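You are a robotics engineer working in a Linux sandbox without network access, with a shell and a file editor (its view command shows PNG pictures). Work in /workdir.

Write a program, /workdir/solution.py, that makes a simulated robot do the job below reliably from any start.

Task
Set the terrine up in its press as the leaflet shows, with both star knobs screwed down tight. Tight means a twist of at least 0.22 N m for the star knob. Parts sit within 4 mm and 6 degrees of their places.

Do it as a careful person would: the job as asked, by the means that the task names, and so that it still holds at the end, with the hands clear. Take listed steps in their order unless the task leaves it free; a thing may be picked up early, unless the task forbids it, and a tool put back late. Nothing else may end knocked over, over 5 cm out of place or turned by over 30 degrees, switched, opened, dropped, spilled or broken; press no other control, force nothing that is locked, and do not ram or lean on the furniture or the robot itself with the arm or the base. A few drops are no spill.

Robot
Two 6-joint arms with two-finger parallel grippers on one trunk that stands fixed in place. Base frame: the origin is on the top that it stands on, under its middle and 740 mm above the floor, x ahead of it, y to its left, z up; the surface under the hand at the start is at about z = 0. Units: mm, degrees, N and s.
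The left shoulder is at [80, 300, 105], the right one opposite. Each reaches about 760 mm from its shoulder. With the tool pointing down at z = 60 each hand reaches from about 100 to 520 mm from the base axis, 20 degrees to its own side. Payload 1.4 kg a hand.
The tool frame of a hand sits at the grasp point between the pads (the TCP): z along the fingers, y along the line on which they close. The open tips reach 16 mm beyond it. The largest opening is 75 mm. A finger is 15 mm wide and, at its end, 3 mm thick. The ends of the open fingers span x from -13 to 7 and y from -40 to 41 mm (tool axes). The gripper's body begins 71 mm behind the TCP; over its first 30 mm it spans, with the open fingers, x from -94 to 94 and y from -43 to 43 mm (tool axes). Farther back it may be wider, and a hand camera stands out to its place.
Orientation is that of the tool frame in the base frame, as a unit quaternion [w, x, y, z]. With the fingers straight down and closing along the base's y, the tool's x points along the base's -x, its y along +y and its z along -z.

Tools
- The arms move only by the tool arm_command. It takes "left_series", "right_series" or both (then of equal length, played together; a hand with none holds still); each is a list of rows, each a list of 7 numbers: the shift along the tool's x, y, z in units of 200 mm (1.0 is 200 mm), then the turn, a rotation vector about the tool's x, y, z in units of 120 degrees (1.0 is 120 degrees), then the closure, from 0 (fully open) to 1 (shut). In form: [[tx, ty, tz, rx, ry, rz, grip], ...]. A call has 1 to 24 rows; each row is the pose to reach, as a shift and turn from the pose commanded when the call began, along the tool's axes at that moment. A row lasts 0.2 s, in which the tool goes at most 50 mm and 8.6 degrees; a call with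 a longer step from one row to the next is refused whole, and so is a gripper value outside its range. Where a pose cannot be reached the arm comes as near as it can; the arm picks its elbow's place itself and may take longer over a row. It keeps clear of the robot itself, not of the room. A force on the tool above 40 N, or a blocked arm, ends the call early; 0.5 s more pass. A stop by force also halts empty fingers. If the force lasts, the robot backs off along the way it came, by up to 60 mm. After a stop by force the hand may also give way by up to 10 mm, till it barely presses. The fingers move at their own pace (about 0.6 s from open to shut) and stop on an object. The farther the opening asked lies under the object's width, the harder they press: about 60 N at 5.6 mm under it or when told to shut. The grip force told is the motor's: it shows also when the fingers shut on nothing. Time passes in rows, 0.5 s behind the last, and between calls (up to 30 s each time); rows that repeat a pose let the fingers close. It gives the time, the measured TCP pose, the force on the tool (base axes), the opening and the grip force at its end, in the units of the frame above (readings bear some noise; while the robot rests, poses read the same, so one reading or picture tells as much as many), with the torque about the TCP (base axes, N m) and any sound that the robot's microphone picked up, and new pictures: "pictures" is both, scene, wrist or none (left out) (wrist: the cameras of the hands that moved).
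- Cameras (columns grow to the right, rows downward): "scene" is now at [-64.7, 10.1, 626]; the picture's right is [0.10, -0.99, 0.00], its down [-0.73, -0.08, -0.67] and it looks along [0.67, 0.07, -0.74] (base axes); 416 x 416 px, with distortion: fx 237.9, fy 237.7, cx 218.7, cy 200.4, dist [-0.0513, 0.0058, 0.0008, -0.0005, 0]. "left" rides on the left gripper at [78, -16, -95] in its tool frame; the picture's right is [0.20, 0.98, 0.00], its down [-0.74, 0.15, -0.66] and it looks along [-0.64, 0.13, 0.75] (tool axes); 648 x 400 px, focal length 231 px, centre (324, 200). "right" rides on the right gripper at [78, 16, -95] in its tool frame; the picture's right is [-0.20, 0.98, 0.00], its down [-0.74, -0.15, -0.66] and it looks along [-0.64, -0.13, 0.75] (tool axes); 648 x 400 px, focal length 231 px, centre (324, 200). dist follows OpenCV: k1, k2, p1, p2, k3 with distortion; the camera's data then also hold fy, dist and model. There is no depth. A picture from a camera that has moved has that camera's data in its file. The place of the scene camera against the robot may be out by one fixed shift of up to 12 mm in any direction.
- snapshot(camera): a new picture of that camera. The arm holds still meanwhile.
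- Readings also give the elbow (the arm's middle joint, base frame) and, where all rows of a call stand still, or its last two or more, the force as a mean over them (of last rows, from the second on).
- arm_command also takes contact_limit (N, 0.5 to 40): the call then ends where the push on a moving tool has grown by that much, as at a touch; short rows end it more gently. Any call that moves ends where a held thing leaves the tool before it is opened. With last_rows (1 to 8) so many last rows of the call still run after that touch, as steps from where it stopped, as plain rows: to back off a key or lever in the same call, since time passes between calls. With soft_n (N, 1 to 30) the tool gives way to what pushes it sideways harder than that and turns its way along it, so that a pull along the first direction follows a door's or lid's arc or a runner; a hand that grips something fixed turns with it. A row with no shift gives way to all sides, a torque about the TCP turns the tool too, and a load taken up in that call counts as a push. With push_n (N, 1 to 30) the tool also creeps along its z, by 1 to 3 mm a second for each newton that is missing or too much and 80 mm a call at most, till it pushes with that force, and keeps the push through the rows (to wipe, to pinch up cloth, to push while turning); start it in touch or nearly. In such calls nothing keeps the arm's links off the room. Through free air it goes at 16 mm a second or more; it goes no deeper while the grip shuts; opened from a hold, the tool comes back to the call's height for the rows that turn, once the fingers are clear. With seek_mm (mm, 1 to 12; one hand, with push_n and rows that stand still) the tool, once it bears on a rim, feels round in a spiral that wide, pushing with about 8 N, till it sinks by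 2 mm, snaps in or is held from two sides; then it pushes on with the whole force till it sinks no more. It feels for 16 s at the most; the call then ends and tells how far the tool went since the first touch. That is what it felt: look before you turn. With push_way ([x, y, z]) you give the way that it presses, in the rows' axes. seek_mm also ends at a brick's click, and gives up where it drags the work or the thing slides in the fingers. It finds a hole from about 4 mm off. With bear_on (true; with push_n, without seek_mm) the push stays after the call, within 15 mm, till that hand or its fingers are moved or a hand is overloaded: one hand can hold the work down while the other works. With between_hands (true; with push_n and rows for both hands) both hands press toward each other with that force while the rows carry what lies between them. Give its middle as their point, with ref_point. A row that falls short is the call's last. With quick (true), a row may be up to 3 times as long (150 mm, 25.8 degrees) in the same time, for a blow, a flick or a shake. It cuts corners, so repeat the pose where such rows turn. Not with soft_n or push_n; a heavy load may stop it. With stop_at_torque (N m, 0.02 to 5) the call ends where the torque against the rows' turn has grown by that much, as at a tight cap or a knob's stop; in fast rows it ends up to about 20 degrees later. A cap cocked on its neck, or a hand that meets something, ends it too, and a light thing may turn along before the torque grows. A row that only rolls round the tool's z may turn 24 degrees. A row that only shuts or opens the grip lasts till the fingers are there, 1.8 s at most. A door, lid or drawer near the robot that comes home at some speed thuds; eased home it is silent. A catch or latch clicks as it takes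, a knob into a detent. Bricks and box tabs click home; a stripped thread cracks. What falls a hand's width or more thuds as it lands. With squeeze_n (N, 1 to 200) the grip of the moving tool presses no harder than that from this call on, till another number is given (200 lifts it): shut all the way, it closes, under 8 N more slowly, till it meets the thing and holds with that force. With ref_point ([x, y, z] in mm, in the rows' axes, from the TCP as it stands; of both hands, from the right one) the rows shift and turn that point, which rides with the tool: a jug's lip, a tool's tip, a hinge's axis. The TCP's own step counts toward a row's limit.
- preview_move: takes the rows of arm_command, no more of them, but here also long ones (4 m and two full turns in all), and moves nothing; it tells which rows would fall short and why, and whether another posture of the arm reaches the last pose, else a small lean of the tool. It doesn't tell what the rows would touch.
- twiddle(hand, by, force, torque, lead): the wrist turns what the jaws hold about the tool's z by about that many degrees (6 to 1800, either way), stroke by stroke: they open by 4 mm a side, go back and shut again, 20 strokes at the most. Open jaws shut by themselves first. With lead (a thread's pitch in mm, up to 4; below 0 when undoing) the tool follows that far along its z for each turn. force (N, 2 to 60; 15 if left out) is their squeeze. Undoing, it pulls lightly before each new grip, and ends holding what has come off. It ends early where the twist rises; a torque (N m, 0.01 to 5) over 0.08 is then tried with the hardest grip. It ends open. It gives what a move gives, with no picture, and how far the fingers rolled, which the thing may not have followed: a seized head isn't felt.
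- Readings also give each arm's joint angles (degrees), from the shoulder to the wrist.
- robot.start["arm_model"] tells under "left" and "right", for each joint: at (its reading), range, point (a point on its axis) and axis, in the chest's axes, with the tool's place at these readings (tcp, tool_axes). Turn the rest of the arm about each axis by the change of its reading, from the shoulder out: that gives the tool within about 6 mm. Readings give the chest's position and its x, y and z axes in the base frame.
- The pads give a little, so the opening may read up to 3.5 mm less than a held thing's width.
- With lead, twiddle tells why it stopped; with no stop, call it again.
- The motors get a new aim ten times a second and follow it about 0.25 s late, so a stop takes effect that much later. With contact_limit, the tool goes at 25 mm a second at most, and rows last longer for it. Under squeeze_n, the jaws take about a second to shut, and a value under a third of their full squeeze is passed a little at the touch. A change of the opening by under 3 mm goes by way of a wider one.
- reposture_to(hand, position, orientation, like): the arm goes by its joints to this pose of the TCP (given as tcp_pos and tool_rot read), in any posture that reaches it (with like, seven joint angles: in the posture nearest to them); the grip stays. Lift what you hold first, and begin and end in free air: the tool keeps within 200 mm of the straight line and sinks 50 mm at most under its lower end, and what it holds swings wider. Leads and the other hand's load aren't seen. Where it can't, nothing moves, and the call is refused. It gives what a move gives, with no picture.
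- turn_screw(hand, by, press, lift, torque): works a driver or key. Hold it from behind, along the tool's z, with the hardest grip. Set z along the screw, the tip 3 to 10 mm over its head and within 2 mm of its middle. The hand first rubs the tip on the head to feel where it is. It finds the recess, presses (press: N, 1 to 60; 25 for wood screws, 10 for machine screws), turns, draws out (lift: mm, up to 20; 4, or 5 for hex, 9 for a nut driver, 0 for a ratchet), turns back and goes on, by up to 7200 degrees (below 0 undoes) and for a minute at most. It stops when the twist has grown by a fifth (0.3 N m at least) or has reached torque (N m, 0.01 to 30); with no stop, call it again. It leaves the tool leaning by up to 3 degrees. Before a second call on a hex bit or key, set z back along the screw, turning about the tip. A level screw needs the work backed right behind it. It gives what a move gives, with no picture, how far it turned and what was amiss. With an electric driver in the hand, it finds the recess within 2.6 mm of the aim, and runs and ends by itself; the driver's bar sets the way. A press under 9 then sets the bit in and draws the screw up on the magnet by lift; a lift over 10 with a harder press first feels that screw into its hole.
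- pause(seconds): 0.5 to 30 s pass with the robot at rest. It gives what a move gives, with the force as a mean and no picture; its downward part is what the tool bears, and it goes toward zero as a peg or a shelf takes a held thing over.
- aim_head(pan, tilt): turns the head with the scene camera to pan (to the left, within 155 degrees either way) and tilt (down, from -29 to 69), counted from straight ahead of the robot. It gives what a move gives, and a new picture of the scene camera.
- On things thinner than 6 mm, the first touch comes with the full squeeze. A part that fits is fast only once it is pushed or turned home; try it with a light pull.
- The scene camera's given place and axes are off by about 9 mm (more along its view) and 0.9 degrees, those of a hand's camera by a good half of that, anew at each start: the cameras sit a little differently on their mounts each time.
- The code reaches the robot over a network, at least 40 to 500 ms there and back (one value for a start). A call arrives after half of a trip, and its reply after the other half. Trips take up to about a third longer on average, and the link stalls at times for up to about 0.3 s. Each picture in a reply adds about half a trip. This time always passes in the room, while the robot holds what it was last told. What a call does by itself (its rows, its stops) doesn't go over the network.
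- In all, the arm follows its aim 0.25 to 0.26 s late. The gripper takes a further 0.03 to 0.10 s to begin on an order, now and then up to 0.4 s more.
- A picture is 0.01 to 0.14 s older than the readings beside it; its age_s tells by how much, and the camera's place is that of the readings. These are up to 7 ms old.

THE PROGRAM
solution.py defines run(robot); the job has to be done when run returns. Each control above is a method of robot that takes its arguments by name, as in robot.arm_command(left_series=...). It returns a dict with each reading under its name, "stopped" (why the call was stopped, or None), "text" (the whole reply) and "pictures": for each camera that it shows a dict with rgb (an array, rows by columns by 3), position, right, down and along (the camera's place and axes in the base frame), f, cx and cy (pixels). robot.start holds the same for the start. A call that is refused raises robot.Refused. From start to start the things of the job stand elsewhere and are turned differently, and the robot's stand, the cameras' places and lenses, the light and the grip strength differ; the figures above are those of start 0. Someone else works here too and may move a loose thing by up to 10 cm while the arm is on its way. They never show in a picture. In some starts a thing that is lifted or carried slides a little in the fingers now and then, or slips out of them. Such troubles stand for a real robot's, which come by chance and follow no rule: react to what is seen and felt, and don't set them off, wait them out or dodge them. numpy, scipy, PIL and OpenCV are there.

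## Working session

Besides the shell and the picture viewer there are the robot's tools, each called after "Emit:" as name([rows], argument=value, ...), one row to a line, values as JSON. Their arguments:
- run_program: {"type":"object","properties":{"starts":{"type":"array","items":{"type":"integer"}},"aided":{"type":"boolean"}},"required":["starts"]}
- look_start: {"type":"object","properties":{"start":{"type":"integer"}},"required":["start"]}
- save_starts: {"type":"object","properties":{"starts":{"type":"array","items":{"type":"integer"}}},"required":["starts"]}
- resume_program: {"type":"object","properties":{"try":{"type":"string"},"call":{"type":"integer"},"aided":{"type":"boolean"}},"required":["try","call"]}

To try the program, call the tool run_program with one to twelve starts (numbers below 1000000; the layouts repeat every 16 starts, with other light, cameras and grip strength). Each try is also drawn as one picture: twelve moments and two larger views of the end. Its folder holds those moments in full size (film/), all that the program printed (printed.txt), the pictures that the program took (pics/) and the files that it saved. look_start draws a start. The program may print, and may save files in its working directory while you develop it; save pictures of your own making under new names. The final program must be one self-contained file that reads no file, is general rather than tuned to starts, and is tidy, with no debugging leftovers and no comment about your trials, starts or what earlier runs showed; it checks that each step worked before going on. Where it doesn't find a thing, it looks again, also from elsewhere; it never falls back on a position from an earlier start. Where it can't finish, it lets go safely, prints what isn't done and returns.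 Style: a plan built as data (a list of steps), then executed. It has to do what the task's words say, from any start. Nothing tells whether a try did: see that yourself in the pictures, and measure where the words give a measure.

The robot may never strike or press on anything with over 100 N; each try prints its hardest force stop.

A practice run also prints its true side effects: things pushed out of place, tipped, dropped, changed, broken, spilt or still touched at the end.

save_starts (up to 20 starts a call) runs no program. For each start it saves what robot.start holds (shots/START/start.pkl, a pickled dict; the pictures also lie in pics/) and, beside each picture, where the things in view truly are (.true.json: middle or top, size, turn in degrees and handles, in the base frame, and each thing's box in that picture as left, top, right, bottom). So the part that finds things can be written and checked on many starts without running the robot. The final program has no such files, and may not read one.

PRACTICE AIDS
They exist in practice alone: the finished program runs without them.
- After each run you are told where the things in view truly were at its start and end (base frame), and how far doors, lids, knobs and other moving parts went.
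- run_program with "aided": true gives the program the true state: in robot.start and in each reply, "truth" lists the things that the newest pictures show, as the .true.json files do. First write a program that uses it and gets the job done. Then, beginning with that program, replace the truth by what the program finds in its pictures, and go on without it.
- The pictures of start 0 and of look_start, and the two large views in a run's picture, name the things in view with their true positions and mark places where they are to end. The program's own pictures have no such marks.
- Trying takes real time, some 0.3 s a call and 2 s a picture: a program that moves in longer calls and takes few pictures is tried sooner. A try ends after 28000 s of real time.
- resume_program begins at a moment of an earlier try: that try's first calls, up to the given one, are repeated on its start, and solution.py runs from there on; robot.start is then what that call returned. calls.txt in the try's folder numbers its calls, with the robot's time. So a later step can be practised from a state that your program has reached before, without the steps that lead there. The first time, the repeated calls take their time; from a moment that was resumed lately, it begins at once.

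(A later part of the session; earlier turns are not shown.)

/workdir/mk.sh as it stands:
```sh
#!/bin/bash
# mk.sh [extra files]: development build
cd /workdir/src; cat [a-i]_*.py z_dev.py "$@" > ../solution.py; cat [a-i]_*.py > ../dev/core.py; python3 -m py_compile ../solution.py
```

```bash
cd /workdir; cat src/g_planner.py src/h_survey.py
```

```text
# ---------------------------------------------------------------- choosing how to take a part

# A grip: the point (x, y) between the pads, the height of the finger tips, the direction of the tool,
# the width of what is gripped, the opening to come with, and how much less it is liked than the best one.
Grip = namedtuple("Grip", "x y height yaw width opening cost")
# A part: its weight in N, how far it may lean when carried, how many turns leave it the same, its grips,
# how far the tool may be tilted, and how far the fingers may be rolled against its sides when they take it.
Part = namedtuple("Part", "weight lean turns grips tilt rolls")
PARTS = {
    "tray": Part(1.0, 15, 2, [Grip(x, s * 41.25, 5.5, 0, 2.5, 28, abs(x) / 4) for s in ENDS for x in (0, -20, 20)],
                 48, (0, -5, 5)),
    "mould": Part(4.6, 10, 2, [Grip(x, 0, 28, 0, 56, 75, abs(x) / 2) for x in (0, -12, 12, -24, 24)],
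                  48, (0, -6, 6, -12, 12, -18, 18, -24, 24, -30, 30)),
    "plate": Part(0.8, 20, 2, [Grip(x, 0, 14, 0, 14, 44, abs(x) / 3) for x in (0, -7, 7)]
                  + [Grip(0, 0, 20, 90, 36, 52, 4)], 48, (0, -6, 6, -12, 12)),
    "block": Part(0.2, 30, 24, [Grip(0, 0, 14, 0, 25, 56, 0)], 48, (0,)),
    "bar": Part(2.4, 12, 2, [Grip(0, 0, 1, 0, 28, 46, 0)], 36, (0, -4, 4, -8, 8, -12, 12)),
    "knob": Part(0.2, 30, 5, [Grip(2, 0, 7, yaw, 40, 68, 0) for yaw in (90, 270)], 42, (0,)),
}
STROKE, FIRST_STROKE = 72, 90  # how far a knob is turned at a time
Grasps = namedtuple("Grasps", "grips reaches holds costs")
Choice = namedtuple("Choice", "cost arm grip reach hold")
NO_CHOICE = Choice(np.inf, None, None, None, None)


def turns(count):
    return turn(Z, np.arange(count) * 360 / count)


def backed(tool, far):
    """The tool drawn back along its fingers and up."""
    return shift(z=0.45 * far) @ tool @ shift(z=-0.65 * far)


def grasps(kind):
    """For each way to take a part: its grip, the tool's pose on it before and after lifting, and a cost."""
    part, found = PARTS[kind], []
    for grip, roll, tilt in product(part.grips, part.rolls, range(-part.tilt, part.tilt + 1, 6)):
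        hold = turn(Z, grip.yaw) @ turn(Y, -tilt) @ DOWN
        pad = put(hold, np.array([(-3.0, 0, 4)]))[0]
        hold[:3, 3] = grip.x - pad[0], grip.y - pad[1], grip.height - put(hold, FINGER_TIP)[:, 2].min()
        pivot = shift(grip.x, grip.y, grip.height + 4) @ turn(Z, grip.yaw)
        reach = pivot @ turn(X, roll) @ inv(pivot) @ hold
        reach[2, 3] += max(0, 1 + grip.opening / 2 * abs(np.sin(np.radians(roll))) - grip.height)
        balls = hand_balls(1, grip.opening)
        if (SHAPES[kind].distance(put(reach, balls[:, :3])) - balls[:, 3]).min() > FINE:
            flat_view = max(0, 1 - (hold @ lens(1))[2, 3] / 90)
            found.append((grip, reach, hold, grip.cost + (tilt / 17) ** 2 + 1.8 * abs(roll) + 25 * flat_view))
    grips, *rest = zip(*found)
    return Grasps(grips, *map(np.array, rest))


class Planner:
    """Picks arms, grasps and places to stand."""

    def __init__(self, room, arms):
        self.room, self.arms, self.whim = room, arms, 0.0
        self.grasps = {kind: grasps(kind) for kind in PARTS}

    def viewpoints(self, arm, centre, count):
        """Postures, far apart, from which the hand's camera sees a point above the fingers."""
        draw = RANDOM.uniform((-180, -55, -30, -0.4, -0.55, 220), (180, 20, 30, 0.4, -0.3, 360), (4000, 6)).T
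        tools = turn(Z, draw[0]) @ turn(Y, draw[1]) @ turn(X, draw[2]) @ DOWN
        rays = np.c_[draw[3], draw[4], np.ones(4000)]
        rays *= (draw[5] / norm(rays, axis=1))[:, None]
        tools[:, :3, 3] = centre - put(tools @ arm.lens(), rays[:, None])[:, 0]
        q = arm.solve(tools)
        q = q[(leeway(q) > 6) & (tools[:, 2, 3] > 110) & (abs(q[:, 0]) < 100) & (q[:, 1] > -35)][:300]
        q = q[self.room.gaps(arm, q, WIDEST) >= 40] if len(q) else q
        if not len(q):
            return []
        chosen = [q[norm(q - arm.q, axis=1).argmin()]]
        while len(chosen) < count:
            apart = np.min([norm((q - other) * (1, 1.5, 1.5, 1.5, 1.5, 0.4), axis=1) for other in chosen], 0)
            chosen.append(q[np.argsort(apart)[int(0.9 * len(q))]])
        return chosen

    def best_ways(self, arm, thing, ways, stages, openings, slack=0):
        """For each grasp: its least cost and the turn of the part that gives it.

        Each stage of the move holds tool poses, by grasp and turn, and their give.
        """
        poses, give = zip(*stages)
        tools, openings = np.stack(poses, 2), np.array(openings)
        cost = np.empty(tools.shape[:2])
        for opening in set(openings):
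            some = openings == opening
            cost[some] = self.room.rate(arm, tools[some], opening, [thing], give, slack)
        cost += RANDOM.uniform(0, self.whim, cost.shape)
        return cost.min(1), ways[cost.argmin(1)]

    def taking(self, arm, thing, grips, reaches):
        ways = turns(thing.part.turns)
        tools = thing.place() @ ways @ reaches[:, None]
        stages = [(tools, 0), (shift(z=25) @ tools, 7), (backed(tools, 65), 18)]
        return self.best_ways(arm, thing, ways, stages, [grip.opening for grip in grips])

    def giving(self, arm, thing, pose, entry, grips, holds, slack=0):
        screwed = thing.kind == "knob" and entry > 0
        ways = turns(40 if screwed else thing.part.turns)
        tools = [pose @ turn(Z, -angle) @ ways @ holds[:, None] for angle in range(0, 1 + screwed * FIRST_STROKE, 45)]
        stages = [(tool, 0) for tool in tools] + [(backed(tools[-1], 40), 18)]
        stages.append((shift(z=entry + 14) @ tools[0], 12 if thing.kind == "bar" else 5))
        return self.best_ways(arm, thing, ways, stages, [min(grip.width + 14, WIDEST) for grip in grips], slack)

    def choose(self, thing, goal, entry):
        """The best way to carry a thing to a goal in one go."""
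        (grips, reaches, holds, costs), best = self.grasps[thing.kind], NO_CHOICE
        for arm in self.arms:
            taking, ways = self.taking(arm, thing, grips, reaches)
            able = np.flatnonzero(np.isfinite(taking))
            if len(able):
                total = (costs + taking)[able] + 3 * arm.parked
                total += self.giving(arm, thing, goal, entry, [grips[i] for i in able], holds[able])[0]
                i = able[total.argmin()]
                if total.min() < best.cost:
                    best = Choice(total.min(), arm, grips[i], ways[i] @ reaches[i], ways[i] @ holds[i])
        return best

    def turning(self, knob):
        """The best way to work a knob that is on its stud."""
        (grips, reaches, _, costs), ways, best = self.grasps[knob.kind], turns(knob.part.turns), NO_CHOICE
        tools = [knob.place() @ turn(Z, -share * STROKE) @ ways @ reaches[:, None] for share in (0, 0.5, 1)]
        stages = [(tool, 0) for tool in tools] + [(backed(tools[0], 40), 18)]
        for arm in self.arms:
            cost, way = self.best_ways(arm, knob, ways, stages, [56] * len(grips))
            cost += costs + 8 * arm.parked
            i = cost.argmin()
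            if cost[i] < best.cost:
                best = Choice(cost[i], arm, grips[i], way[i] @ reaches[i], None)
        return best

    def free_spots(self, thing):
        """Poses on the table at which a thing would stand clear of everything else."""
        yaws = np.arange(0, 180, 15) if thing.part.turns == 2 else np.zeros(1)
        x, y, yaw = np.meshgrid(np.arange(150, 500, 30), np.arange(-480, 500, 30), yaws)
        spots = shift(x.ravel(), y.ravel()) @ turn(Z, yaw.ravel())
        balls = thing.shape.balls()
        points = put(spots, balls[:, :3])
        gaps = np.min([self.room.clearance(arm, points, balls[:, 3], [thing], table=False) for arm in self.arms], 0)
        return RANDOM.permutation(spots[gaps > 18])[:500]

    def spot_costs(self, arm, thing, spots, grips, holds, costs):
        """For each spot: the least cost of having the thing there in one of the best of these grasps."""
        total = np.full(len(spots), np.inf)
        for i in np.argsort(costs)[:10]:
            if np.isfinite(costs[i]):
                tools = spots[:, None] @ turns(min(thing.part.turns, 8)) @ holds[i]
                stages = np.stack([tools, backed(tools, 65)], 2)
                cost = self.room.rate(arm, stages, grips[i].opening, [thing], (0, 18))
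                total = np.minimum(total, costs[i] + cost.min(1))
        return total + norm(spots[:, :2, 3] - thing.place()[:2, 3], axis=1) / 200

    def relay(self, thing, goal, entry):
        """A spot on the table to which one grasp takes a thing, and from which another takes it to its goal."""
        (grips, reaches, holds, costs), spots = self.grasps[thing.kind], self.free_spots(thing)
        there = onward = np.full(len(spots), np.inf)
        for arm in self.arms:
            taking = costs + self.taking(arm, thing, grips, reaches)[0]
            giving = costs + self.giving(arm, thing, goal, entry, grips, holds)[0]
            there = np.minimum(there, self.spot_costs(arm, thing, spots, grips, holds, taking))
            onward = np.minimum(onward, self.spot_costs(arm, thing, spots, grips, holds, giving))
        return min(zip(there + onward, spots), key=lambda pair: pair[0], default=(np.inf, None))

    def resting_place(self, arm, grip):
        """A spot on the table for what an arm holds."""
        spots = self.free_spots(arm.load)
        costs = self.spot_costs(arm, arm.load, spots, [grip], [inv(arm.load.pose)], [0])
        if not np.isfinite(costs).any():
            raise Trouble(f"there is no room to put the {arm.load.kind} down")
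        return spots[costs.argmin()]


# ---------------------------------------------------------------- finding things

# How a thing shows from above: its tint, its half sizes, the two heights between which it is that wide,
# and its pose when it rests like that on the table at the origin.
Look = namedtuple("Look", "tint a b heights rest")
LOOKS = {
    "leaflet": [Look(LIGHT, 215, 20, (0,), np.eye(4))],
    "press": [Look(LIGHT, 135, 58, (0, 10), np.eye(4))],
    "tray": [Look(LIGHT, 95, 42, (0, 20), np.eye(4))],
    "mould": [Look(ORANGE, 80, 28, (0, 60), np.eye(4))],
    "bar": [Look(LIGHT, 133, 14, (0, 12), np.eye(4))],
    "plate": [Look(LIGHT, 75, 23, (0, 9), np.eye(4))],
    "block": [Look(BLUE, 12, 12, (0, 40), np.eye(4))],
    "knob": [Look(DARK, 19, 19, (11, 24), np.eye(4))],
}
Find = namedtuple("Find", "merit pose")
SURE, LIKELY = 1.2, 0.95  # merits of a find: how well it fills its stencil plus the share of its edges seen


def stencil(look, yaw):
    """Weights that add up a footprint and take off what lies along its four sides."""
    margin = 9 + look.a / 10
    marks = CELL * np.arange(-(half := int((np.hypot(look.a, look.b) + margin) / CELL) + 1), half + 1)
    spots = abs(np.stack(np.meshgrid(marks, marks, indexing="ij"), -1) @ turn(Z, yaw)[:2, :2]) - (look.a, look.b)
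    within, beyond = ramp(spots, 0, -CELL), ramp(spots, 1, 1 + CELL) * ramp(spots, margin + CELL, margin)
    inside, ends, sides = within.prod(-1), beyond[..., 0] * within[..., 1], within[..., 0] * beyond[..., 1]
    return inside / inside.sum() - ends / ends.sum() / 2 - sides / sides.sum() / 2


def from_above(picture, camera, image, height):
    """An image of the picture's size, redrawn on the map at some height; what is not in view is nan."""
    points = put(inv(camera), MAP + (0, 0, height))
    pixels = picture.project(points)
    return np.where(picture.shows(pixels) & (points[..., 2] > 30), pick(image.astype(np.float32), pixels), np.nan)


def patches(picture, camera, look, count):
    """The places on the table at which a patch has the tint and outline of a thing, with how well it does."""
    tinted = likeness(picture.image, look.tint)
    solid = np.nan_to_num(np.min([from_above(picture, camera, tinted, z) for z in look.heights], 0), nan=0.4)
    yaws = np.arange(0, 180, 5 if look.a > 50 else 15) if look.a > look.b else [0]
    scores = np.array([cv2.filter2D(solid, -1, stencil(look, yaw)) for yaw in yaws])
    best = scores.max(0)
    peaks = np.argwhere((best == ndimage.maximum_filter(best, 9)) & (best > 0.3))
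    peaks = sorted(map(tuple, peaks), key=lambda cell: -best[cell])[:count]
    return [(best[cell], shift(*MAP[cell]) @ turn(Z, yaws[scores[:, cell[0], cell[1]].argmax()])) for cell in peaks]


class Survey:
    """Looks over pictures of the table for the things that are missing."""

    def __init__(self, belief, room):
        self.belief, self.room, self.finds = belief, room, {}

    @property
    def missing(self):
        return [thing for thing in self.room.things if not thing.found]

    def others(self, thing):
        return [other for other in self.room.things if other.known and other is not thing]

    def taken(self, thing, pose):
        """Whether a pose would put a thing into the middle of another."""
        middle = put(pose, np.array([(*thing.shape.prisms[0, :2], 6.0)]))
        return any(other.shape.distance(put(inv(other.place()), middle))[0] < 6 for other in self.others(thing))

    def search(self, thing, picture, camera):
        """Fits a thing's edges to every patch that looks like it."""
        others = [(other.shape, inv(camera) @ other.place()) for other in self.others(thing)]
        for look in LOOKS[thing.kind]:
            for score, spot in patches(picture, camera, look, 5):
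                for pose in spot @ turns(2) @ look.rest:
                    axes = np.kron(np.eye(2), pose[:3, :3].T)
                    sizes = (6, 6, 0.5, 0.3, 0.3, 25 if thing.kind == "knob" else 4)
                    spread = (axes * np.square(sizes)) @ axes.T
                    fit = Sighting(picture, thing.shape, inv(camera) @ pose, spread, others).fit()
                    if fit and fit.length > 20:
                        yield Find(score + fit.support, pose @ twist(fit.offset))

    def adopt(self, thing, least):
        """Takes the best find as a thing's pose, if it has that much merit."""
        finds = [find for find in self.finds.get(thing.kind, []) if not self.taken(thing, find.pose)]
        merit, pose = max(finds, key=lambda find: find.merit, default=(0, None))
        if merit > least:
            self.belief.assume(thing, pose, ON_TABLE * 9)
        return merit > least

    def scan(self, eye, picture):
        """Checks and measures the known things in a picture, and looks for the others."""
        for thing in self.room.things:
            if thing.known and not thing.held:
                if self.belief.observe(eye, picture, thing, self.others(thing)) is False and not thing.carrier:
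                    thing.forget()
        for thing in self.missing:
            self.finds.setdefault(thing.kind, []).extend(self.search(thing, picture, eye.camera(picture)))
            if self.adopt(thing, SURE):
                self.belief.observe(eye, picture, thing, self.others(thing))

    def foreign(self, picture, camera):
        """The map of what is neither bare table nor a known thing, in one picture."""
        red, green, blue = np.moveaxis(np.log(cv2.GaussianBlur(picture.image, (0, 0), 0.8) + 0.03), -1, 0)
        bare = (abs(red - green) < 0.1) & (blue - green > -0.25) & (blue - red < 0.13) & (green > -1.1)
        solids = [(thing.shape, thing.place()) for thing in self.room.things if thing.known]
        for shape, pose in solids + [(POLE, np.eye(4))] + [(ARM_FOOT, shift(60, 300 * s)) for s in ENDS]:
            for corners in shape.corners.reshape(-1, 8, 3):
                picture.cover(put(inv(camera) @ pose, corners), 5)
        return from_above(picture, camera, ~bare, 0)

    def map_clutter(self, views):
        maps = [self.foreign(picture, eye.camera(picture)) for eye, picture in views]
        taken = np.nan_to_num(np.fmin.reduce(maps)) > 0.5
        taken = ndimage.binary_fill_holes(ndimage.binary_closing(ndimage.binary_opening(taken, iterations=2), iterations=3))
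        self.room.note_clutter(taken)
```

```bash
cd /workdir; cat src/i_job.py src/z_dev.py
```

```text
# ---------------------------------------------------------------- the job

# A step: what is done with which part; the part beneath it and how much of that one's offset it follows;
# its place on the press; and how far above that place it begins to slide in.
Step = namedtuple("Step", "action kind base follow x height entry")
PLAN = [
    Step("place", "tray", "press", 0, 0, 11, 8),
    Step("place", "mould", "tray", 0.5, 0, 15, 16),
    Step("place", "plate", "mould", 1, 0, 60, 15),
    Step("place", "block", "plate", 0.7, -RING_X, 70, 7.5),
    Step("place", "block", "plate", 0.7, RING_X, 70, 7.5),
    Step("place", "bar", "press", 0, 0, 110, 24),
    Step("fasten", "knob", "press", 0, -STUD_X, 130, 4),
    Step("fasten", "knob", "press", 0, STUD_X, 130, 4),
]
TRIES = 8
SLIDE = np.array([3, 0.3, 5, 1.5, 6, 1])  # how a part may slide in the fingers
PITCH, TIGHT_HEIGHT = 1.25, 122.0
TIGHT_TORQUE = 0.38  # N m beyond the free-running reading; 0.22 are asked for
LIGHT_SQUEEZE = 10  # N, so that the fingers slip on a knob before they can drag the press round


class Descent:
    """Lowers what an arm holds to a goal; goal() tells the latest idea of that pose."""

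    def __init__(self, job, arm, goal, entry):
        self.arm, self.thing, self.goal, self.entry, self.aside = arm, arm.load, goal, entry, np.eye(4)
        cost, ways = job.planner.giving(arm, self.thing, goal(), entry, [job.grip], inv(self.thing.pose)[None], 3)
        if not np.isfinite(cost[0]):
            raise Trouble(f"the {self.thing.kind} cannot be set down as it is held")
        self.way = ways[0]
        self.errors = RANDOM.normal(size=(400, 3)) * (1.6, 1.6, 0.7 * (self.thing.part.turns == 2))
        self.odds = np.ones(len(self.errors))

    def tool(self, height, motion=np.eye(4)):
        return shift(z=height) @ self.goal() @ self.aside @ motion @ self.way @ inv(self.thing.pose)

    def offset(self):
        return inv(self.goal()) @ self.thing.place() @ inv(self.way)

    def height(self):
        return self.offset()[2, 3]

    def wiggle(self, height):
        phase = np.radians(np.arange(1, 25) * 30)
        size = 4.5 * abs(np.sin(phase / 4)) ** 0.5
        sway = size * np.sin(1.5 * phase) * 30 / max(self.thing.shape.half[0], 75)
        self.arm.trace(self.tool(height, shift(size * np.cos(phase), size * np.sin(phase)) @ turn(Z, sway)), 20)

    def step_aside(self, tried):
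        """Aims at where the opening likeliest is, now that it has not been found at this offset."""
        def fits(first, second):
            x, y, yaw = np.moveaxis(abs(first - second), -1, 0)
            return np.maximum(x, y + np.radians(yaw) * self.thing.shape.half[0]) < 1.4

        self.odds[fits(self.errors, np.r_[tried[:2, 3], yaw_of(tried)])] *= 0.1
        x, y, yaw = self.errors[(fits(self.errors[:, None], self.errors) @ self.odds).argmax()]
        self.aside = shift(x, y) @ turn(Z, yaw)

    def sinks(self):
        """Tries to slide the part home, and tells whether it went."""
        arm, inside, home = self.arm, self.entry - 3.5, min(self.entry / 2, 4)
        arm.glide(self.tool(max(self.entry - 7, 0)), 3)
        self.tried = self.offset()
        if self.height() > inside:
            self.wiggle(self.entry - 5)
        if self.height() > inside + 1:
            return False
        if self.height() > 6:
            arm.glide(self.tool(2), 3)
        arm.push = 1.5
        arm.glide(self.tool(-1), 3)
        if self.height() > home:
            self.wiggle(-1)
        return self.height() < home

    def bites(self):
        """Tries to start a knob on its thread, and tells whether it then withstands a light pull."""
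        arm = self.arm
        arm.glide(self.tool(2), 3)
        self.tried, arm.push = self.offset(), 2
        self.wiggle(0)
        arm.trace(self.tool(-1, turn(Z, np.linspace(0, -FIRST_STROKE, 16)[1:])), 30)
        low, arm.push = self.height(), None
        arm.glide(self.tool(low + 6, turn(Z, -FIRST_STROKE)), 3)
        return self.height() < low + 2.5


class Job:
    def __init__(self, robot):
        self.belief = Belief()
        self.head = Head(robot, self.belief)
        self.arms = [Arm(robot, self.belief, name) for name in SIDES]
        self.things = [Thing(self.belief, kind) for kind in ["press"] + [step.kind for step in PLAN]]
        self.press, self.room = self.things[0], Room(self.things)
        self.planner = Planner(self.room, self.arms)
        self.calibrated, self.seated, self.grip = set(), {}, None

    # ---- looking

    def first(self, kind):
        return next(thing for thing in self.things if thing.kind == kind)

    def look(self, arm, *things):
        """Takes a picture and measures the things in it.  Tells of each whether it is there, or None."""
        picture, seen = arm.snap(), []
        for thing in things:
            others = [other for other in self.things if other is not thing and other.known
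                      and norm(other.place()[:2, 3] - thing.place()[:2, 3]) < 330]
            drift = SLIDE if thing.held else ON_TABLE * (2 if thing.carrier else 4 if thing is self.press else 8)
            if thing.held:
                self.belief.doubt(thing, SLIDE / 8)
            seen.append(self.belief.observe(arm, picture, thing, others, drift))
        return seen

    def lose(self, thing):
        thing.pose = thing.carrier = None
        self.seated = {step: other for step, other in self.seated.items() if other is not thing}
        raise Trouble(f"the {thing.kind} is not where it was thought to be")

    def calibrate(self, arm):
        """Learns the camera's mount from the fingers, and the joints' errors from views of the press."""
        good = 0
        for q in self.planner.viewpoints(arm, self.press.place()[:3, 3] + (0, 0, 30), 7):
            self.room.travel(arm, q)
            if good == 0:
                arm.see_fingers()
            good += self.look(arm, self.press) == [True]
            if good == 4:
                self.calibrated.add(arm)
                return
        self.lose(self.press)

    # ---- moving

    def park(self, arm):
        if not arm.parked:
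            self.room.travel(arm, np.r_[arm.q[0], READY[1:]])
            arm.follow([PARKED], 44)

    def call(self, arm):
        """Makes room for an arm and brings it out; the first time, its errors are measured."""
        for other in self.arms:
            if other is not arm:
                self.park(other)
        if arm.parked:
            arm.follow([READY], 44)
        if arm not in self.calibrated:
            self.calibrate(arm)

    def approach(self, thing, choice, far):
        """Brings the open fingers round a thing, measuring it on the way."""
        arm, before = choice.arm, thing.place()
        self.call(arm)
        arm.opening = choice.grip.opening
        self.room.travel(arm, arm.posture(backed(thing.place() @ choice.reach, far)))
        for stage, distance in enumerate((32, 8)):
            if self.look(arm, thing) != [True]:
                self.lose(thing)
            moved = untwist(inv(before) @ thing.place())
            if stage == 0 and (norm(moved[:3]) > 14 or norm(moved[3:]) > 10):
                raise Trouble(f"the {thing.kind} lies otherwise than was thought")
            arm.glide(backed(thing.place() @ choice.reach, distance))
        arm.settle(thing.place() @ choice.reach, 1.2, 3)

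    def take(self, thing, choice):
        """Grips a thing and lifts it."""
        arm, self.grip = choice.arm, choice.grip
        self.approach(thing, choice, 65)
        off = untwist(inv(arm.place()) @ thing.place() @ choice.reach)
        arm.grip(0)
        if not self.holds(arm):
            arm.grip(choice.grip.opening)
            self.lose(thing)
        meant = twist(off * (1, 0, 1, 0, 1, 0)) @ inv(choice.hold)
        self.belief.assume(thing, meant, (1.2, 0.4, 1.2, 0.8, 1.2, 0.6), arm)
        arm.load = thing
        arm.glide(shift(z=25) @ arm.place(), 6)
        self.check_load(arm)

    def check_load(self, arm, *marks):
        """Measures the load in the fingers, and the marks beneath it."""
        if not self.holds(arm):
            arm.drop()
            raise Trouble("the part has slipped out of the fingers")
        return self.look(arm, *marks, arm.load)[:-1]

    def holds(self, arm):
        return max(self.grip.width - 5, 1) < arm.width < self.grip.width + 4

    def release(self, arm, carrier):
        """Lets go of the load where it stands and draws back."""
        thing = arm.load
        arm.relax()
        self.belief.hand_over(thing, carrier, (0.8, 0.8, 1.5, 1, 1, 1))
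        arm.load = None
        arm.grip(min(arm.width + 15, WIDEST))
        arm.glide(backed(arm.place(), 40), 8)

    def set_down(self, arm, spot):
        """Puts the load on the table."""
        thing, descent = arm.load, Descent(self, arm, lambda: spot, 0)
        self.room.travel(arm, arm.posture(descent.tool(16)))
        self.check_load(arm)
        arm.glide(descent.tool(4), 4)
        arm.push = 1
        arm.glide(descent.tool(-1.5), 3)
        self.release(arm, None)
        self.belief.assume(thing, upright(thing.pose, 0), ON_TABLE * 2)
        self.look(arm, thing)

    def seat(self, step):
        """Where a step's part is to go: its place on the press, or toward where the part beneath has got to."""
        base = self.first(step.base).pose
        x, y, yaw = step.follow * np.r_[base[:2, 3], (yaw_of(base) + 90) % 180 - 90]
        return self.press.place() @ shift(x, y, step.height) @ turn(Z, yaw) @ shift(step.x)

    def fetch(self, step):
        """Takes a part for a step; if no one grasp will do, it is first moved to where one does."""
        goal = self.seat(step)
        for hop in range(3):
            loose = [thing for thing in self.things
                     if thing.kind == step.kind and thing.known and thing not in self.seated.values()]
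            if not loose:
                raise Trouble(f"no {step.kind} is to be seen")
            choice, thing = min(((self.planner.choose(thing, goal, step.entry), thing) for thing in loose),
                                key=lambda pair: pair[0].cost + 30 * (pair[1].carrier is None))
            cost, spot = self.planner.relay(thing, goal, step.entry) if choice.cost > 45 else (np.inf, None)
            if cost < choice.cost - 10 * hop:
                choice = self.planner.choose(thing, spot, 0)
            else:
                spot = None
            if choice.arm:
                self.take(thing, choice)
                if spot is None:
                    return choice.arm
                self.set_down(choice.arm, spot)
        raise Trouble(f"the {step.kind} cannot be brought to its place")

    def insert(self, arm, step, test):
        """Carries the load to its place and tries it there, each time a little aside, till it passes the test."""
        marks = dict.fromkeys([self.press, self.first(step.base)])
        descent = Descent(self, arm, lambda: self.seat(step), step.entry)
        self.room.travel(arm, arm.posture(descent.tool(step.entry + 14)))
        seen = self.check_load(arm, *marks)
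        for attempt in range(8):
            arm.settle(descent.tool(step.entry + 7), 1.5, 2)
            seen += self.check_load(arm, *marks)
            if True not in seen and False in seen:
                self.lose(self.press)
            arm.settle(descent.tool(step.entry + 4), 0.7, 5)
            if test(descent):
                return
            arm.push = None
            arm.glide(shift(z=step.entry + 7 - descent.height()) @ arm.place(), 4)
            descent.step_aside(descent.tried)
        raise Trouble(f"the {step.kind} does not go in")

    def misplacement(self, thing, step):
        """How far a part on the press is beside and above its place, and how far it is turned from it."""
        offset = shift(-step.x, 0, -step.height) @ thing.pose
        yaw = (yaw_of(offset) + 90) % 180 - 90 if thing.part.turns == 2 else 0
        return norm(offset[:2, 3]), offset[2, 3], np.hypot(yaw, tilt_of(offset))

    # ---- the actions of the plan

    def place(self, step):
        """Sets a part in its place and checks in a picture that it sits there."""
        arm = self.fetch(step)
        thing = arm.load
        self.insert(arm, step, Descent.sinks)
        self.release(arm, self.press)
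        if self.look(arm, *dict.fromkeys([self.press, self.first(step.base)]), thing)[-1] is False:
            self.lose(thing)
        beside, above, turned = self.misplacement(thing, step)
        if beside > 3.5 or above > 4 or turned > 5:
            raise Trouble(f"the {step.kind} does not sit well")
        self.belief.constrain(thing, upright(thing.pose, step.height), (9, 9, 0.4, 0.3, 0.3, 9))
        self.seated[step] = thing

    def fasten(self, step):
        """Starts a knob on its stud, if it is not there yet, and screws it tight."""
        if step not in self.seated:
            arm = self.fetch(step)
            self.insert(arm, step, Descent.bites)
            self.seated[step] = knob = arm.load
            self.release(arm, self.press)
            self.belief.assume(knob, shift(step.x, 0, step.height) @ turn(Z, yaw_of(knob.pose)),
                               (0.4, 0.4, 1, 0.5, 0.5, 4), self.press)
            self.look(arm, self.press, knob)
        self.tighten(self.seated[step])

    def tighten(self, knob):
        """Spins a knob down in a light grip and, when it stops, turns it on in a firm one till it is tight."""
        choice = self.planner.turning(knob)
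        if not choice.arm:
            raise Trouble("the knob is out of reach")
        arm, self.grip, free = choice.arm, choice.grip, []
        self.approach(knob, choice._replace(grip=choice.grip._replace(opening=56)), 40)

        def swing(start, end, opening, **options):
            arm.opening = opening
            angles = np.linspace(start, end, 2 + int(abs(end - start) / 7))[1:]
            arm.trace(knob.place() @ turn(Z, -angles) @ choice.reach, 40, **options)
            return arm.reply[arm.name + "_wrist_torque"][Z]

        for stroke in range(50):
            arm.push = 1.5 if stroke < 4 else None
            torque = swing(0, STROKE, 0, squeeze_n=LIGHT_SQUEEZE)
            arm.push = None
            if not self.holds(arm):
                self.lose(knob)
            knob.pose[2, 3] = max(knob.pose[2, 3] - PITCH * STROKE / 360, TIGHT_HEIGHT)
            idle = np.median(free) if free else 0.1
            free.append(torque)
            if torque > idle + 0.17:
                swing(STROKE, STROKE / 2, 56)
                arm.grip(0)
                for angle in np.arange(STROKE / 2, STROKE, 1.5):
                    if swing(angle, angle + 1.5, 0) > idle + TIGHT_TORQUE:
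                        arm.relax()
                        arm.grip(56)
                        arm.glide(backed(arm.place(), 40), 8)
                        return
            swing(STROKE, 0, 56)
        raise Trouble("the knob does not get tight")

    # ---- going through the plan

    def recover(self):
        """Gets the hands free and empty, and looks for whatever is lost."""
        for arm in self.arms:
            if not arm.parked:
                arm.push = None
                if arm.load:
                    arm.glide(shift(z=25) @ arm.place(), 6)
                    self.check_load(arm)
                    self.set_down(arm, self.planner.resting_place(arm, self.grip))
                elif arm.opening < WIDEST:
                    arm.grip(min(max(arm.width + 15, arm.opening), WIDEST))
                    arm.glide(backed(arm.place(), 30), 8)
        if not all(thing.known for thing in self.things):
            self.survey()

    def attempt(self, step):
        """Carries a step out, trying again after trouble, and tells whether it is done."""
        for attempt in range(TRIES):
            self.planner.whim = 2.0 * attempt
            try:
                if attempt:
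                    self.recover()
                getattr(self, step.action)(step)
                return True
            except Trouble as trouble:
                print(f"{step.action} {step.kind}: {trouble}")
        return False

    def run(self):
        for arm in self.arms:
            arm.follow([np.r_[arm.q[0], READY[1:]], PARKED], 44)
        self.survey()
        self.call(min(self.arms, key=lambda arm: abs(self.press.pose[1, 3] - 300 * arm.side)))
        for step in PLAN:
            if not self.attempt(step):
                print("not done", step)
                break
        for arm in self.arms:
            self.park(arm)


import pickle, time, copy, traceback, sys
np.set_printoptions(precision=1, suppress=True, linewidth=250)
LOG, CALLS, NOW = [], [0], {}
NAMES = {'terrine press': 'press', 'drip tray': 'tray', 'terrine mould': 'mould', 'pressing plate': 'plate', 'bridge bar': 'bar', 'pusher block': 'block', 'star knob': 'knob'}
OUT = open('say.txt', 'w')
_print = print
def say(*a): _print('[%d]' % CALLS[0], *[round(float(x), 2) if isinstance(x, float) else x for x in a], file=OUT, flush=True)
def print(*a): say('PRINT', *a); _print('[%d]' % CALLS[0], *[str(x)[:130] for x in a])
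class Spy:
    def __init__(s, r): s.r = r; s.start = r.start; s.Refused = r.Refused; s.truth = r.start.get('truth')
    def __getattr__(s, n):
        def f(**k):
            o = getattr(s.r, n)(**k); CALLS[0] += 1
            if o.get('pictures'): s.truth = o.get('truth')
            odd = [l for l in o['text'].split('\n') if l and not l.startswith(('left_', 'right_', 'chest', 'head', 'time', 'left joints allow', 'right joints allow'))]
            if o.get('stopped') or (odd and n == 'arm_command'): say('   REPLY:', o.get('stopped'), odd)
            return o
        return f
def wrap(cls, name, after):
    old = getattr(cls, name)
    def new(s, *a, **k):
        t0 = time.process_time(); r = old(s, *a, **k); after(s, r, time.process_time() - t0, *a, **k); return r
    setattr(cls, name, new)
_cmd = Arm.command
def cmd(s, aims, **k):
    q0, a0 = s.q, s.aim
    try: _cmd(s, aims, **k)
    finally:
        who = [f.name for f in traceback.extract_stack(limit=7)[:-1] if f.name not in ('new', 'follow', 'trace')][-3:]
        f, tq, d = s.reply[s.name + '_wrist_force'], s.reply[s.name + '_wrist_torque'], NOW.get('descent')
        LOG.append(dict(kind='move', n=CALLS[0], h=s.name, who=who, q0=q0, a0=a0, aims=np.array(aims), q=s.q, sag=s.bend, load=s.load and (s.load.kind, s.load.pose), w=s.width, f=f, tq=tq, err=s.errors.copy()))
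        if d and s.load is d.thing and 'travel' not in who: say('      mv', '.'.join(who), untwist(d.offset()), 'F', f, 'w', s.width)
        elif 'tighten' in who: say('      mv', '.'.join(who), s.place()[:3, 3], 'yaw %.1f' % yaw_of(s.place() @ turn(Z, 90)), 'F', f, 'T', tq, 'w', s.width, s.reply[s.name + '_gripper_force'])
Arm.command = cmd
wrap(Descent, '__init__', lambda s, *a: NOW.update(descent=s))
wrap(Descent, 'step_aside', lambda s, *a: say('   ASIDE', untwist(s.aside)))
wrap(Job, 'misplacement', lambda s, r, t, th, step: say('   SEAT', th.kind, np.array(r), th.pose[:3, 3]))
def chosen(s, c, t, th, *a): say('CHOOSE', th.kind, c.cost, c.arm and (c.arm.name, c.grip[:4], untwist(inv(DOWN) @ c.reach)[3:]), '%.1fs' % t)
wrap(Planner, 'choose', chosen); wrap(Planner, 'turning', chosen)
wrap(Planner, 'relay', lambda s, r, t, *a: say('RELAY', r[0], r[1] is not None and (r[1][:2, 3], round(yaw_of(r[1]))), '%.1fs' % t))
FITS = []
wrap(Sighting, 'fit', lambda s, f, t: FITS.append((s, f)))
_obs = Belief.observe
def obs(s, eye, picture, thing, others=(), *a, **k):
    t0 = time.process_time(); FITS.clear(); r = _obs(s, eye, picture, thing, others, *a, **k); S, f = FITS[0]
    tr = [t for t in (eye.robot.truth or []) if NAMES.get(t['name']) == thing.kind]; p = thing.place(); c = put(p, np.array([[0, 0, getattr(thing.shape, 'height', 0) / 2]]))[0]
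    t = min(tr, key=lambda t: norm(c - t['centre']), default=None)
    say('   obs', getattr(eye, 'name', 'head'), thing.kind + '*' * thing.held, {True: 'OK', False: 'FAIL', None: 'none'}[r], f and ('s%.2f l%d' % (f.support, f.length)), f and f.offset, *['wide s%.2f' % g.support + (' %s' % g.offset if g.support > f.support + 0.1 else '') for _, g in FITS[1:] if g],
        'at', c, *(['err', c - t['centre'], 'yaw %.1f' % ((yaw_of(p) - t['yaw'] + 180 / getattr(thing.part, 'turns', 2)) % (360 / getattr(thing.part, 'turns', 2)) - 180 / getattr(thing.part, 'turns', 2)), 'tilt', t['tilt']] if t else []))
    if thing.kind != 'fingers': LOG.append(dict(kind='obs', n=CALLS[0], h=getattr(eye, 'name', 'head'), thing=thing.kind, held=thing.held, data=picture.data, wood=eye.wood, covered=np.packbits(picture.covered), seen=S.seen, spread=S.spread, others=[(o.kind, p) for o, (_, p) in zip(others, S.others)], fit=f and tuple(f), ok=bool(r), truth=eye.robot.truth, w=getattr(eye, 'width', 0), place=p, err=eye.errors.copy(), camera=eye.camera(picture)))
    return r
Belief.observe = obs
wrap(Head, 'snap', lambda s, p, t, *a: LOG.append(dict(kind='scene', n=CALLS[0], data=p.data, wood=s.wood, truth=s.robot.truth, q=[arm.q for arm in NOW['job'].arms], aim=a)))
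def true_pose(t): return shift(*t['centre'][:2], t['foot_top_z'][0]) @ turn(Z, t['yaw'])
def aided_survey(s):
    for arm in s.arms: s.park(arm)
    seen = {}
    for pan in (32, -32, 0):
        s.head.snap(pan, 52)
        for t in s.head.robot.truth: seen[t['name'], tuple(t['centre'])] = t
    seen = [t for t in seen.values() if t['name'] in NAMES]
    for th in s.things:
        if th.known:
            t = min([t for t in seen if NAMES[t['name']] == th.kind], key=lambda t: norm(th.place()[:2, 3] - t['centre'][:2]), default=None)
            if t: seen.remove(t)
    for th in s.things:
        t = next((t for t in seen if NAMES[t['name']] == th.kind), None)
        if th.pose is None and t:
            seen.remove(t); say('FOUND', t)
            if t['tilt'] > 20: print('lying', t); raise SystemExit
            s.belief.assume(th, true_pose(t), ON_TABLE * (3, 3, 1 + 50 * (t['foot_top_z'][0] > 0), 1, 1, 2 if th.kind != 'knob' else 10))
if not hasattr(Job, 'survey'): Job.survey = aided_survey
def run(robot):
    t0 = time.time()
    try:
        NOW['job'] = job = Job(Spy(robot)); job.run()
    finally:
        print('real %.0f cpu %.0f' % (time.time() - t0, time.process_time())); pickle.dump(LOG, open('log.pkl', 'wb'))
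```

```bash
cd /workdir; cat dev/ts.py dev/sc.py dev/ed.py dev/mock.py dev/mockall.sh dev/ov.py
```

```text
from ov import *
import core,time
from col import NAMES,tp
S=pickle.load(open('/workdir/dev/scenes.pkl','rb'))
class R0:
    def __init__(s,e): s.start={'pictures':{'scene':e['data']}}
class FakeArm:
    def __init__(s,side): s.side=side;s.q=PARKED;s.links=lambda q:links(side,q)
def truths(E):
    seen={}
    for e in E:
        for t in e['truth']:
            if t['name'] in NAMES: seen[t['name'],tuple(t['centre'])]=t
    return list(seen.values())
def do(r,order=(2,0,1),show=False):
    E=S[r];b=Belief();h=Head(R0(E[2]),b);h.wood=E[0]['wood']
    things=[Thing(b,k) for k in ['leaflet','press','tray','mould','bar','plate','block','block','knob','knob','leaflet']]
    room=Room(things);sv=Survey(b,room);views=[];t0=time.time()
    for i in order:
        p=Picture(E[i]['data'],h.wood)
        for s in (1,-1):
            for hull in Arm.hulls(FakeArm(s)): p.cover(put(inv(h.camera(p)),hull),1)
        sv.scan(h,p);views.append((h,p))
    T=truths(E[:3]);out=[]
    for k in LOOKS:
        F=sv.finds.get(k,[]);tr=[t for t in T if NAMES[t['name']]==k]
        d=lambda f:min([norm(f.pose[:2,3]-t['centre'][:2]) for t in tr],default=999)
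        if k=='leaflet': out.append(' '.join('L(%d,%d,%d)%.2f'%(*th.pose[:2,3],yaw_of(th.pose),max(f.merit for f in F if norm(f.pose[:2,3]-th.pose[:2,3])<40)) for th in things if th.kind==k and th.found)+'/%.2f'%max([f.merit for f in F if not sv.taken(Thing(Belief(),k),f.pose)],default=0));continue
        good=[max([f.merit for f in F if norm(f.pose[:2,3]-t['centre'][:2])<32],default=0) for t in tr]
        out.append('%s %s/%.2f'%(k[:2],','.join('%.2f'%g for g in good),max([f.merit for f in F if d(f)>=32 and not sv.taken(Thing(Belief(),k),f.pose)],default=0)))
    err=[min([norm(th.pose[:2,3]-t['centre'][:2]) for t in T if NAMES[t['name']]==th.kind]) if th.found else -1 for th in things[1:-1]]
    print(r[-7:],*out,'err',np.array(err).round().astype(int),'%.0fs'%(time.time()-t0),flush=True)
    sv.map_clutter(views)
    if show:
        p=Picture(E[2]['data'],h.wood);cam=h.camera(p)
        im=np.nan_to_num(np.stack([from_above(p,cam,E[2]['data']['rgb'][...,c],0) for c in range(3)],-1)).astype(np.uint8).copy()
        im[room.clutter<0,0]=255
        for th in things:
            if th.found:
                for pt in put(th.pose,th.shape.points): cv2.circle(im,tuple(((pt-MAP[0,0])[1::-1]/CELL).round().astype(int).tolist()),0,(0,0,255))
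        return cv2.resize(im[::-1,::-1],None,fx=1.55,fy=1.55)
if __name__=='__main__':
    rs=[r for r in S if r>='015' or r[:3]=='014']
    if len(sys.argv)>1: mont([do(r,show=True) for r in rs if r.split('start')[1] in sys.argv[1:]],2)
    else:
        from multiprocessing import Pool
        Pool(2).map(do,rs)
from ov import *
import re
def scenes():
    out={}
    for f in sorted(glob.glob('/workdir/runs/01[3-9]*/log.pkl')):
        run=f.split('/')[-2]
        E=[e for e in pickle.load(open(f,'rb')) if e['kind']=='scene']
        if len(E)>=3: out[run]=E
    return out
if __name__=='__main__':
    S=scenes(); pickle.dump(S,open('/workdir/dev/scenes.pkl','wb'))
    for r,E in S.items(): print(r,int(r.split('start')[1])%16,len(E),[e.get('aim') for e in E[:3]],E[0]['wood'])
def sub(p,*pairs):
    s=open('/workdir/src/'+p).read()
    for a,b in pairs:
        if isinstance(a,tuple): i=s.index(a[0]);j=s.index(a[1],i) if a[1] else len(s);s=s[:i]+b+s[j:]
        else:
            assert s.count(a)==1,(p,a,s.count(a));s=s.replace(a,b)
    open('/workdir/src/'+p,'w').write(s)
import os;os.environ['OPENBLAS_NUM_THREADS']='1'
import core,pickle,time,sys,json,glob,traceback
from core import *
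np.set_printoptions(precision=1, suppress=True, linewidth=200)
NAMES = {'terrine press': 'press', 'drip tray': 'tray', 'terrine mould': 'mould', 'pressing plate': 'plate', 'bridge bar': 'bar', 'pusher block': 'block', 'star knob': 'knob'}
class Mock:
    class Refused(Exception): pass
    def __init__(s,i):
        s.start=pickle.load(open(f'/workdir/shots/{i}/start.pkl','rb'));s.o=dict(s.start);s.calls=s.rows=s.turns=0
        s.M={h:frame(Rotation.from_quat(np.roll(s.o[h+'_tool_rot'],-1)).as_matrix(),s.o[h+'_tcp_pos']) for h in SIDES}
    def arm_command(s,**k):
        s.calls+=1
        for h in SIDES:
            if h+'_series' in k:
                R=np.array(k[h+'_series']);s.rows+=len(R);P=s.M[h]@twist(R[:,:6]*np.repeat([200,120],3));d=untwist(inv(np.concatenate([s.M[h][None],P[:-1]]))@P)
                if norm(d[:,:3],axis=1).max()>50 or norm(d[:,3:],axis=1).max()>8.6: raise s.Refused('step')
                s.M[h]=P[-1];arm=[a for a in s.job.arms if a.name==h][0]
                q=arm.q
                for qq in backward(SIDES[h],P): qq=qq-arm.sag(qq);q=np.clip(q,qq-deadband(qq),qq+deadband(qq))
                M=forward(SIDES[h],q);s.o[h+'_tcp_pos']=M[:3,3];s.o[h+'_tool_rot']=np.roll(Rotation.from_matrix(M[:3,:3]).as_quat(),1);s.o[h+'_joint angles']=np.insert(q,2,0)
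                w=75*(1-R[-1,6]);s.o[h+'_gripper_width']=w if w>0 else s.job.grip.width-0.5
                s.turns+=k.get('squeeze_n',200)<50;s.o[h+'_wrist_torque']=[0,0,0.6*(s.turns%4==3)]
        return dict(s.o,stopped=None,text='')
    def aim_head(s,**k): return s.start
def layout(i):
    th={}
    for f in glob.glob(f'/workdir/shots/{i}/pics/*.true.json'):
        for t in json.load(open(f))['things']: th[(t['name'],tuple(t['centre']))]=t
    return list(th.values())
def survey(s):
    for t in layout(s.i):
        if t['name'] in NAMES:
            th = next((x for x in s.things if x.kind == NAMES[t['name']] and x.pose is None),None)
            if th: s.belief.assume(th, shift(*t['centre'][:2],0)@turn(Z,t['yaw']), ON_TABLE)
    for th in s.things:
        if th.pose is None: s.belief.assume(th,shift(300,-330,0),ON_TABLE)
    if hasattr(s,'extra'): s.extra()
Job.survey=survey;Job.look=lambda s,arm,*t:[True]*len(t);Arm.see_fingers=lambda s:0
_b=Descent.bites;Descent.bites=lambda s:_b(s) or True
Job.misplacement=lambda s,th,step:(setattr(th,'pose',shift(step.x,0,step.height)@turn(Z,180*round(yaw_of(th.pose)/180))),(0,0,0))[1]
_s=Descent.sinks;Descent.sinks=lambda s:_s(s) or True
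def wrap(cls, name, after):
    old = getattr(cls, name)
    def new(s, *a, **k):
        r = old(s, *a, **k); after(s, r, *a, **k); return r
    setattr(cls, name, new)
def tilt(c): return round(np.degrees(np.arccos(-c.reach[2,2])))
wrap(Job,'take',lambda s,r,th,c: print(th.kind,c.arm.name[0],'%.0f/%d'%(c.cost,tilt(c)),end=' | '))
wrap(Planner,'turning',lambda s,c,th: print('turn',c.arm and c.arm.name[0],'%.0f/%d'%(c.cost,c.arm and tilt(c)),end=' | '))
wrap(Planner,'relay',lambda s,r,*a: print('relay %.0f'%r[0],end=' '))
if __name__=='__main__':
  for i in map(int,sys.argv[1:]):
    r=Mock(i);j=r.job=Job(r);j.i=i;t=time.time()
    try: j.run()
    except Exception: print(traceback.format_exc()[-700:])
    print('== start',i,'calls',r.calls,'rows',r.rows,'cpu %.0f'%(time.time()-t),flush=True)
cd /workdir/dev; (python3 mock.py 0 1 2 3 4 5 6 7 > /tmp/m1 2>&1 & python3 mock.py 8 9 10 11 12 13 14 15 > /tmp/m2 2>&1; wait; cat /tmp/m1 /tmp/m2 | uniq | cut -c1-330 | head -70)
import os;os.environ['OPENBLAS_NUM_THREADS']='1'
import pickle,sys,glob
from core import *
np.set_printoptions(precision=2, suppress=True, linewidth=200)
def load(run): return pickle.load(open(glob.glob(f'/workdir/runs/{run}*/log.pkl')[0],'rb'))
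def pic(e):
    p=Picture(e['data'],e['wood']);p.covered=np.unpackbits(e['covered'])[:p.covered.size].reshape(p.covered.shape);return p
def sight(e,p=None,shape=None):
    return Sighting(p or pic(e),shape or SHAPES[e['thing']],e['seen'],e['spread'],[(SHAPES[k],q) for k,q in e['others']])
def draw(e,refit=True,size=640,over=True,gamma=0.75,pad=12):
    S=sight(e);f=S.fit() if refit else (e['fit'] and Fit(*e['fit']))
    off=f.offset if f else np.zeros(6)
    pts,px,out,ln,c=S.visible(off)
    if len(px)<3: px=np.array([[0,0],[647,399.]]);over=False
    lo=np.maximum(px.min(0)-pad,0).astype(int);hi=np.minimum(px.max(0)+pad,S.picture.size).astype(int)
    k=min(size/(hi-lo)[0],size*0.75/(hi-lo)[1])
    im=(255*(e['data']['rgb'][lo[1]:hi[1],lo[0]:hi[0]]/255.)**gamma).astype(np.uint8)
    im=cv2.resize(im,None,fx=k,fy=k,interpolation=cv2.INTER_CUBIC)
    if over:
        m,cl=S.picture.edges_near(px,out,c,2)
        for p,w in zip(px,cl):
            q=((p+0.5-lo)*k-0.5).round().astype(int);cv2.circle(im,tuple(map(int,q)),1,(0,255,0) if w>0.4 else (255,0,255),-1)
    o=np.zeros((int(size*0.75)+1,size+1,3),np.uint8);o[:im.shape[0],:im.shape[1]]=im
    cv2.putText(o,'%d %s%s %s'%(e['n'],e['thing'],'*'*e['held'],f and '%.2f'%f.support),(3,14),0,0.5,(255,255,0),1)
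    return o
def mont(ims,cols=2,name='a'):
    while len(ims)%cols: ims.append(np.zeros_like(ims[0]))
    cv2.imwrite(f'/workdir/v/{name}.png',np.vstack([np.hstack(ims[i:i+cols]) for i in range(0,len(ims),cols)])[...,::-1])
if __name__=='__main__':
    L=load(sys.argv[1]);kind=sys.argv[2];ns=list(map(int,sys.argv[3:]))
    E=[e for e in L if e['kind']=='obs' and e['thing']==kind and (not ns or e['n'] in ns)]
    n=len(E);size=640 if n<=4 else 430 if n<=9 else 320
    mont([draw(e,size=size,over=not os.environ.get('RAW'),refit=not os.environ.get('OLD')) for e in E[:16]],2 if n<=4 else 3 if n<=9 else 4,os.environ.get('O','a'))
```

```bash
cd /workdir/dev; sed -i "s/max(f.merit for f in F if norm(f.pose\[:2,3\]-th.pose\[:2,3\])<40))/max([f.merit for f in F if norm(f.pose[:2,3]-th.pose[:2,3])<40],default=0))/" ts.py; ../mk.sh; python3 ts.py 2 17 22 29 33 35 2>&1 | cut -c1-260
```

```text
_start2 L(590,-747,-94)0.00 L(618,81,-89)1.48/1.01 pr 1.49/0.85 tr 1.55/0.00 mo 1.49/0.92 ba 1.80/1.18 pl 0.00/1.08 bl 0.00,0.00/1.11 kn 0.00,0.00/0.88 err [26 27 30 17 38 28 33 24 34] 9s
start17 L(563,734,-90)1.63 L(604,-251,-89)1.65/1.06 pr 1.56/0.58 tr 1.69/0.00 mo 1.69/0.00 ba 1.76/1.18 pl 1.57/0.65 bl 1.77,1.71/0.83 kn 1.73,1.69/0.91 err [7 2 7 4 9 4 9 7 8] 8s
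start22 L(537,113,-83)1.52 L(557,-737,-91)1.26/1.00 pr 1.63/0.68 tr 1.30/0.84 mo 1.57/0.79 ba 1.91/0.00 pl 1.50/0.98 bl 1.63,1.48/1.04 kn 1.48,1.56/0.92 err [13 13 19 10 14  7 13 13  8] 10s
start29 L(623,-145,-90)1.67 L(243,-73,92)1.24/1.06 pr 1.53/0.91 tr 1.63/1.07 mo 1.79/0.00 ba 1.79/1.33 pl 1.56/0.97 bl 1.58,1.48/0.83 kn 1.67,1.72/0.87 err [ 9  6 13  7 14 14 12 12  7] 9s
start33 L(604,-253,-89)1.61 L(564,734,-90)1.60/1.03 pr 1.61/0.00 tr 1.61/0.00 mo 1.67/0.00 ba 1.78/1.43 pl 1.51/0.90 bl 1.62,1.61/0.78 kn 1.61,1.66/0.87 err [ 8  3  8  7 12  6 12 10 10] 8s
start35 L(634,-798,-88)1.39/1.14 pr 1.61/0.81 tr 1.53/0.92 mo 1.60/0.75 ba 1.85/1.18 pl 1.44/1.07 bl 1.68,1.61/0.98 kn 1.60,1.57/0.00 err [18 15 22 13 20 15 11 11 12] 10s
```

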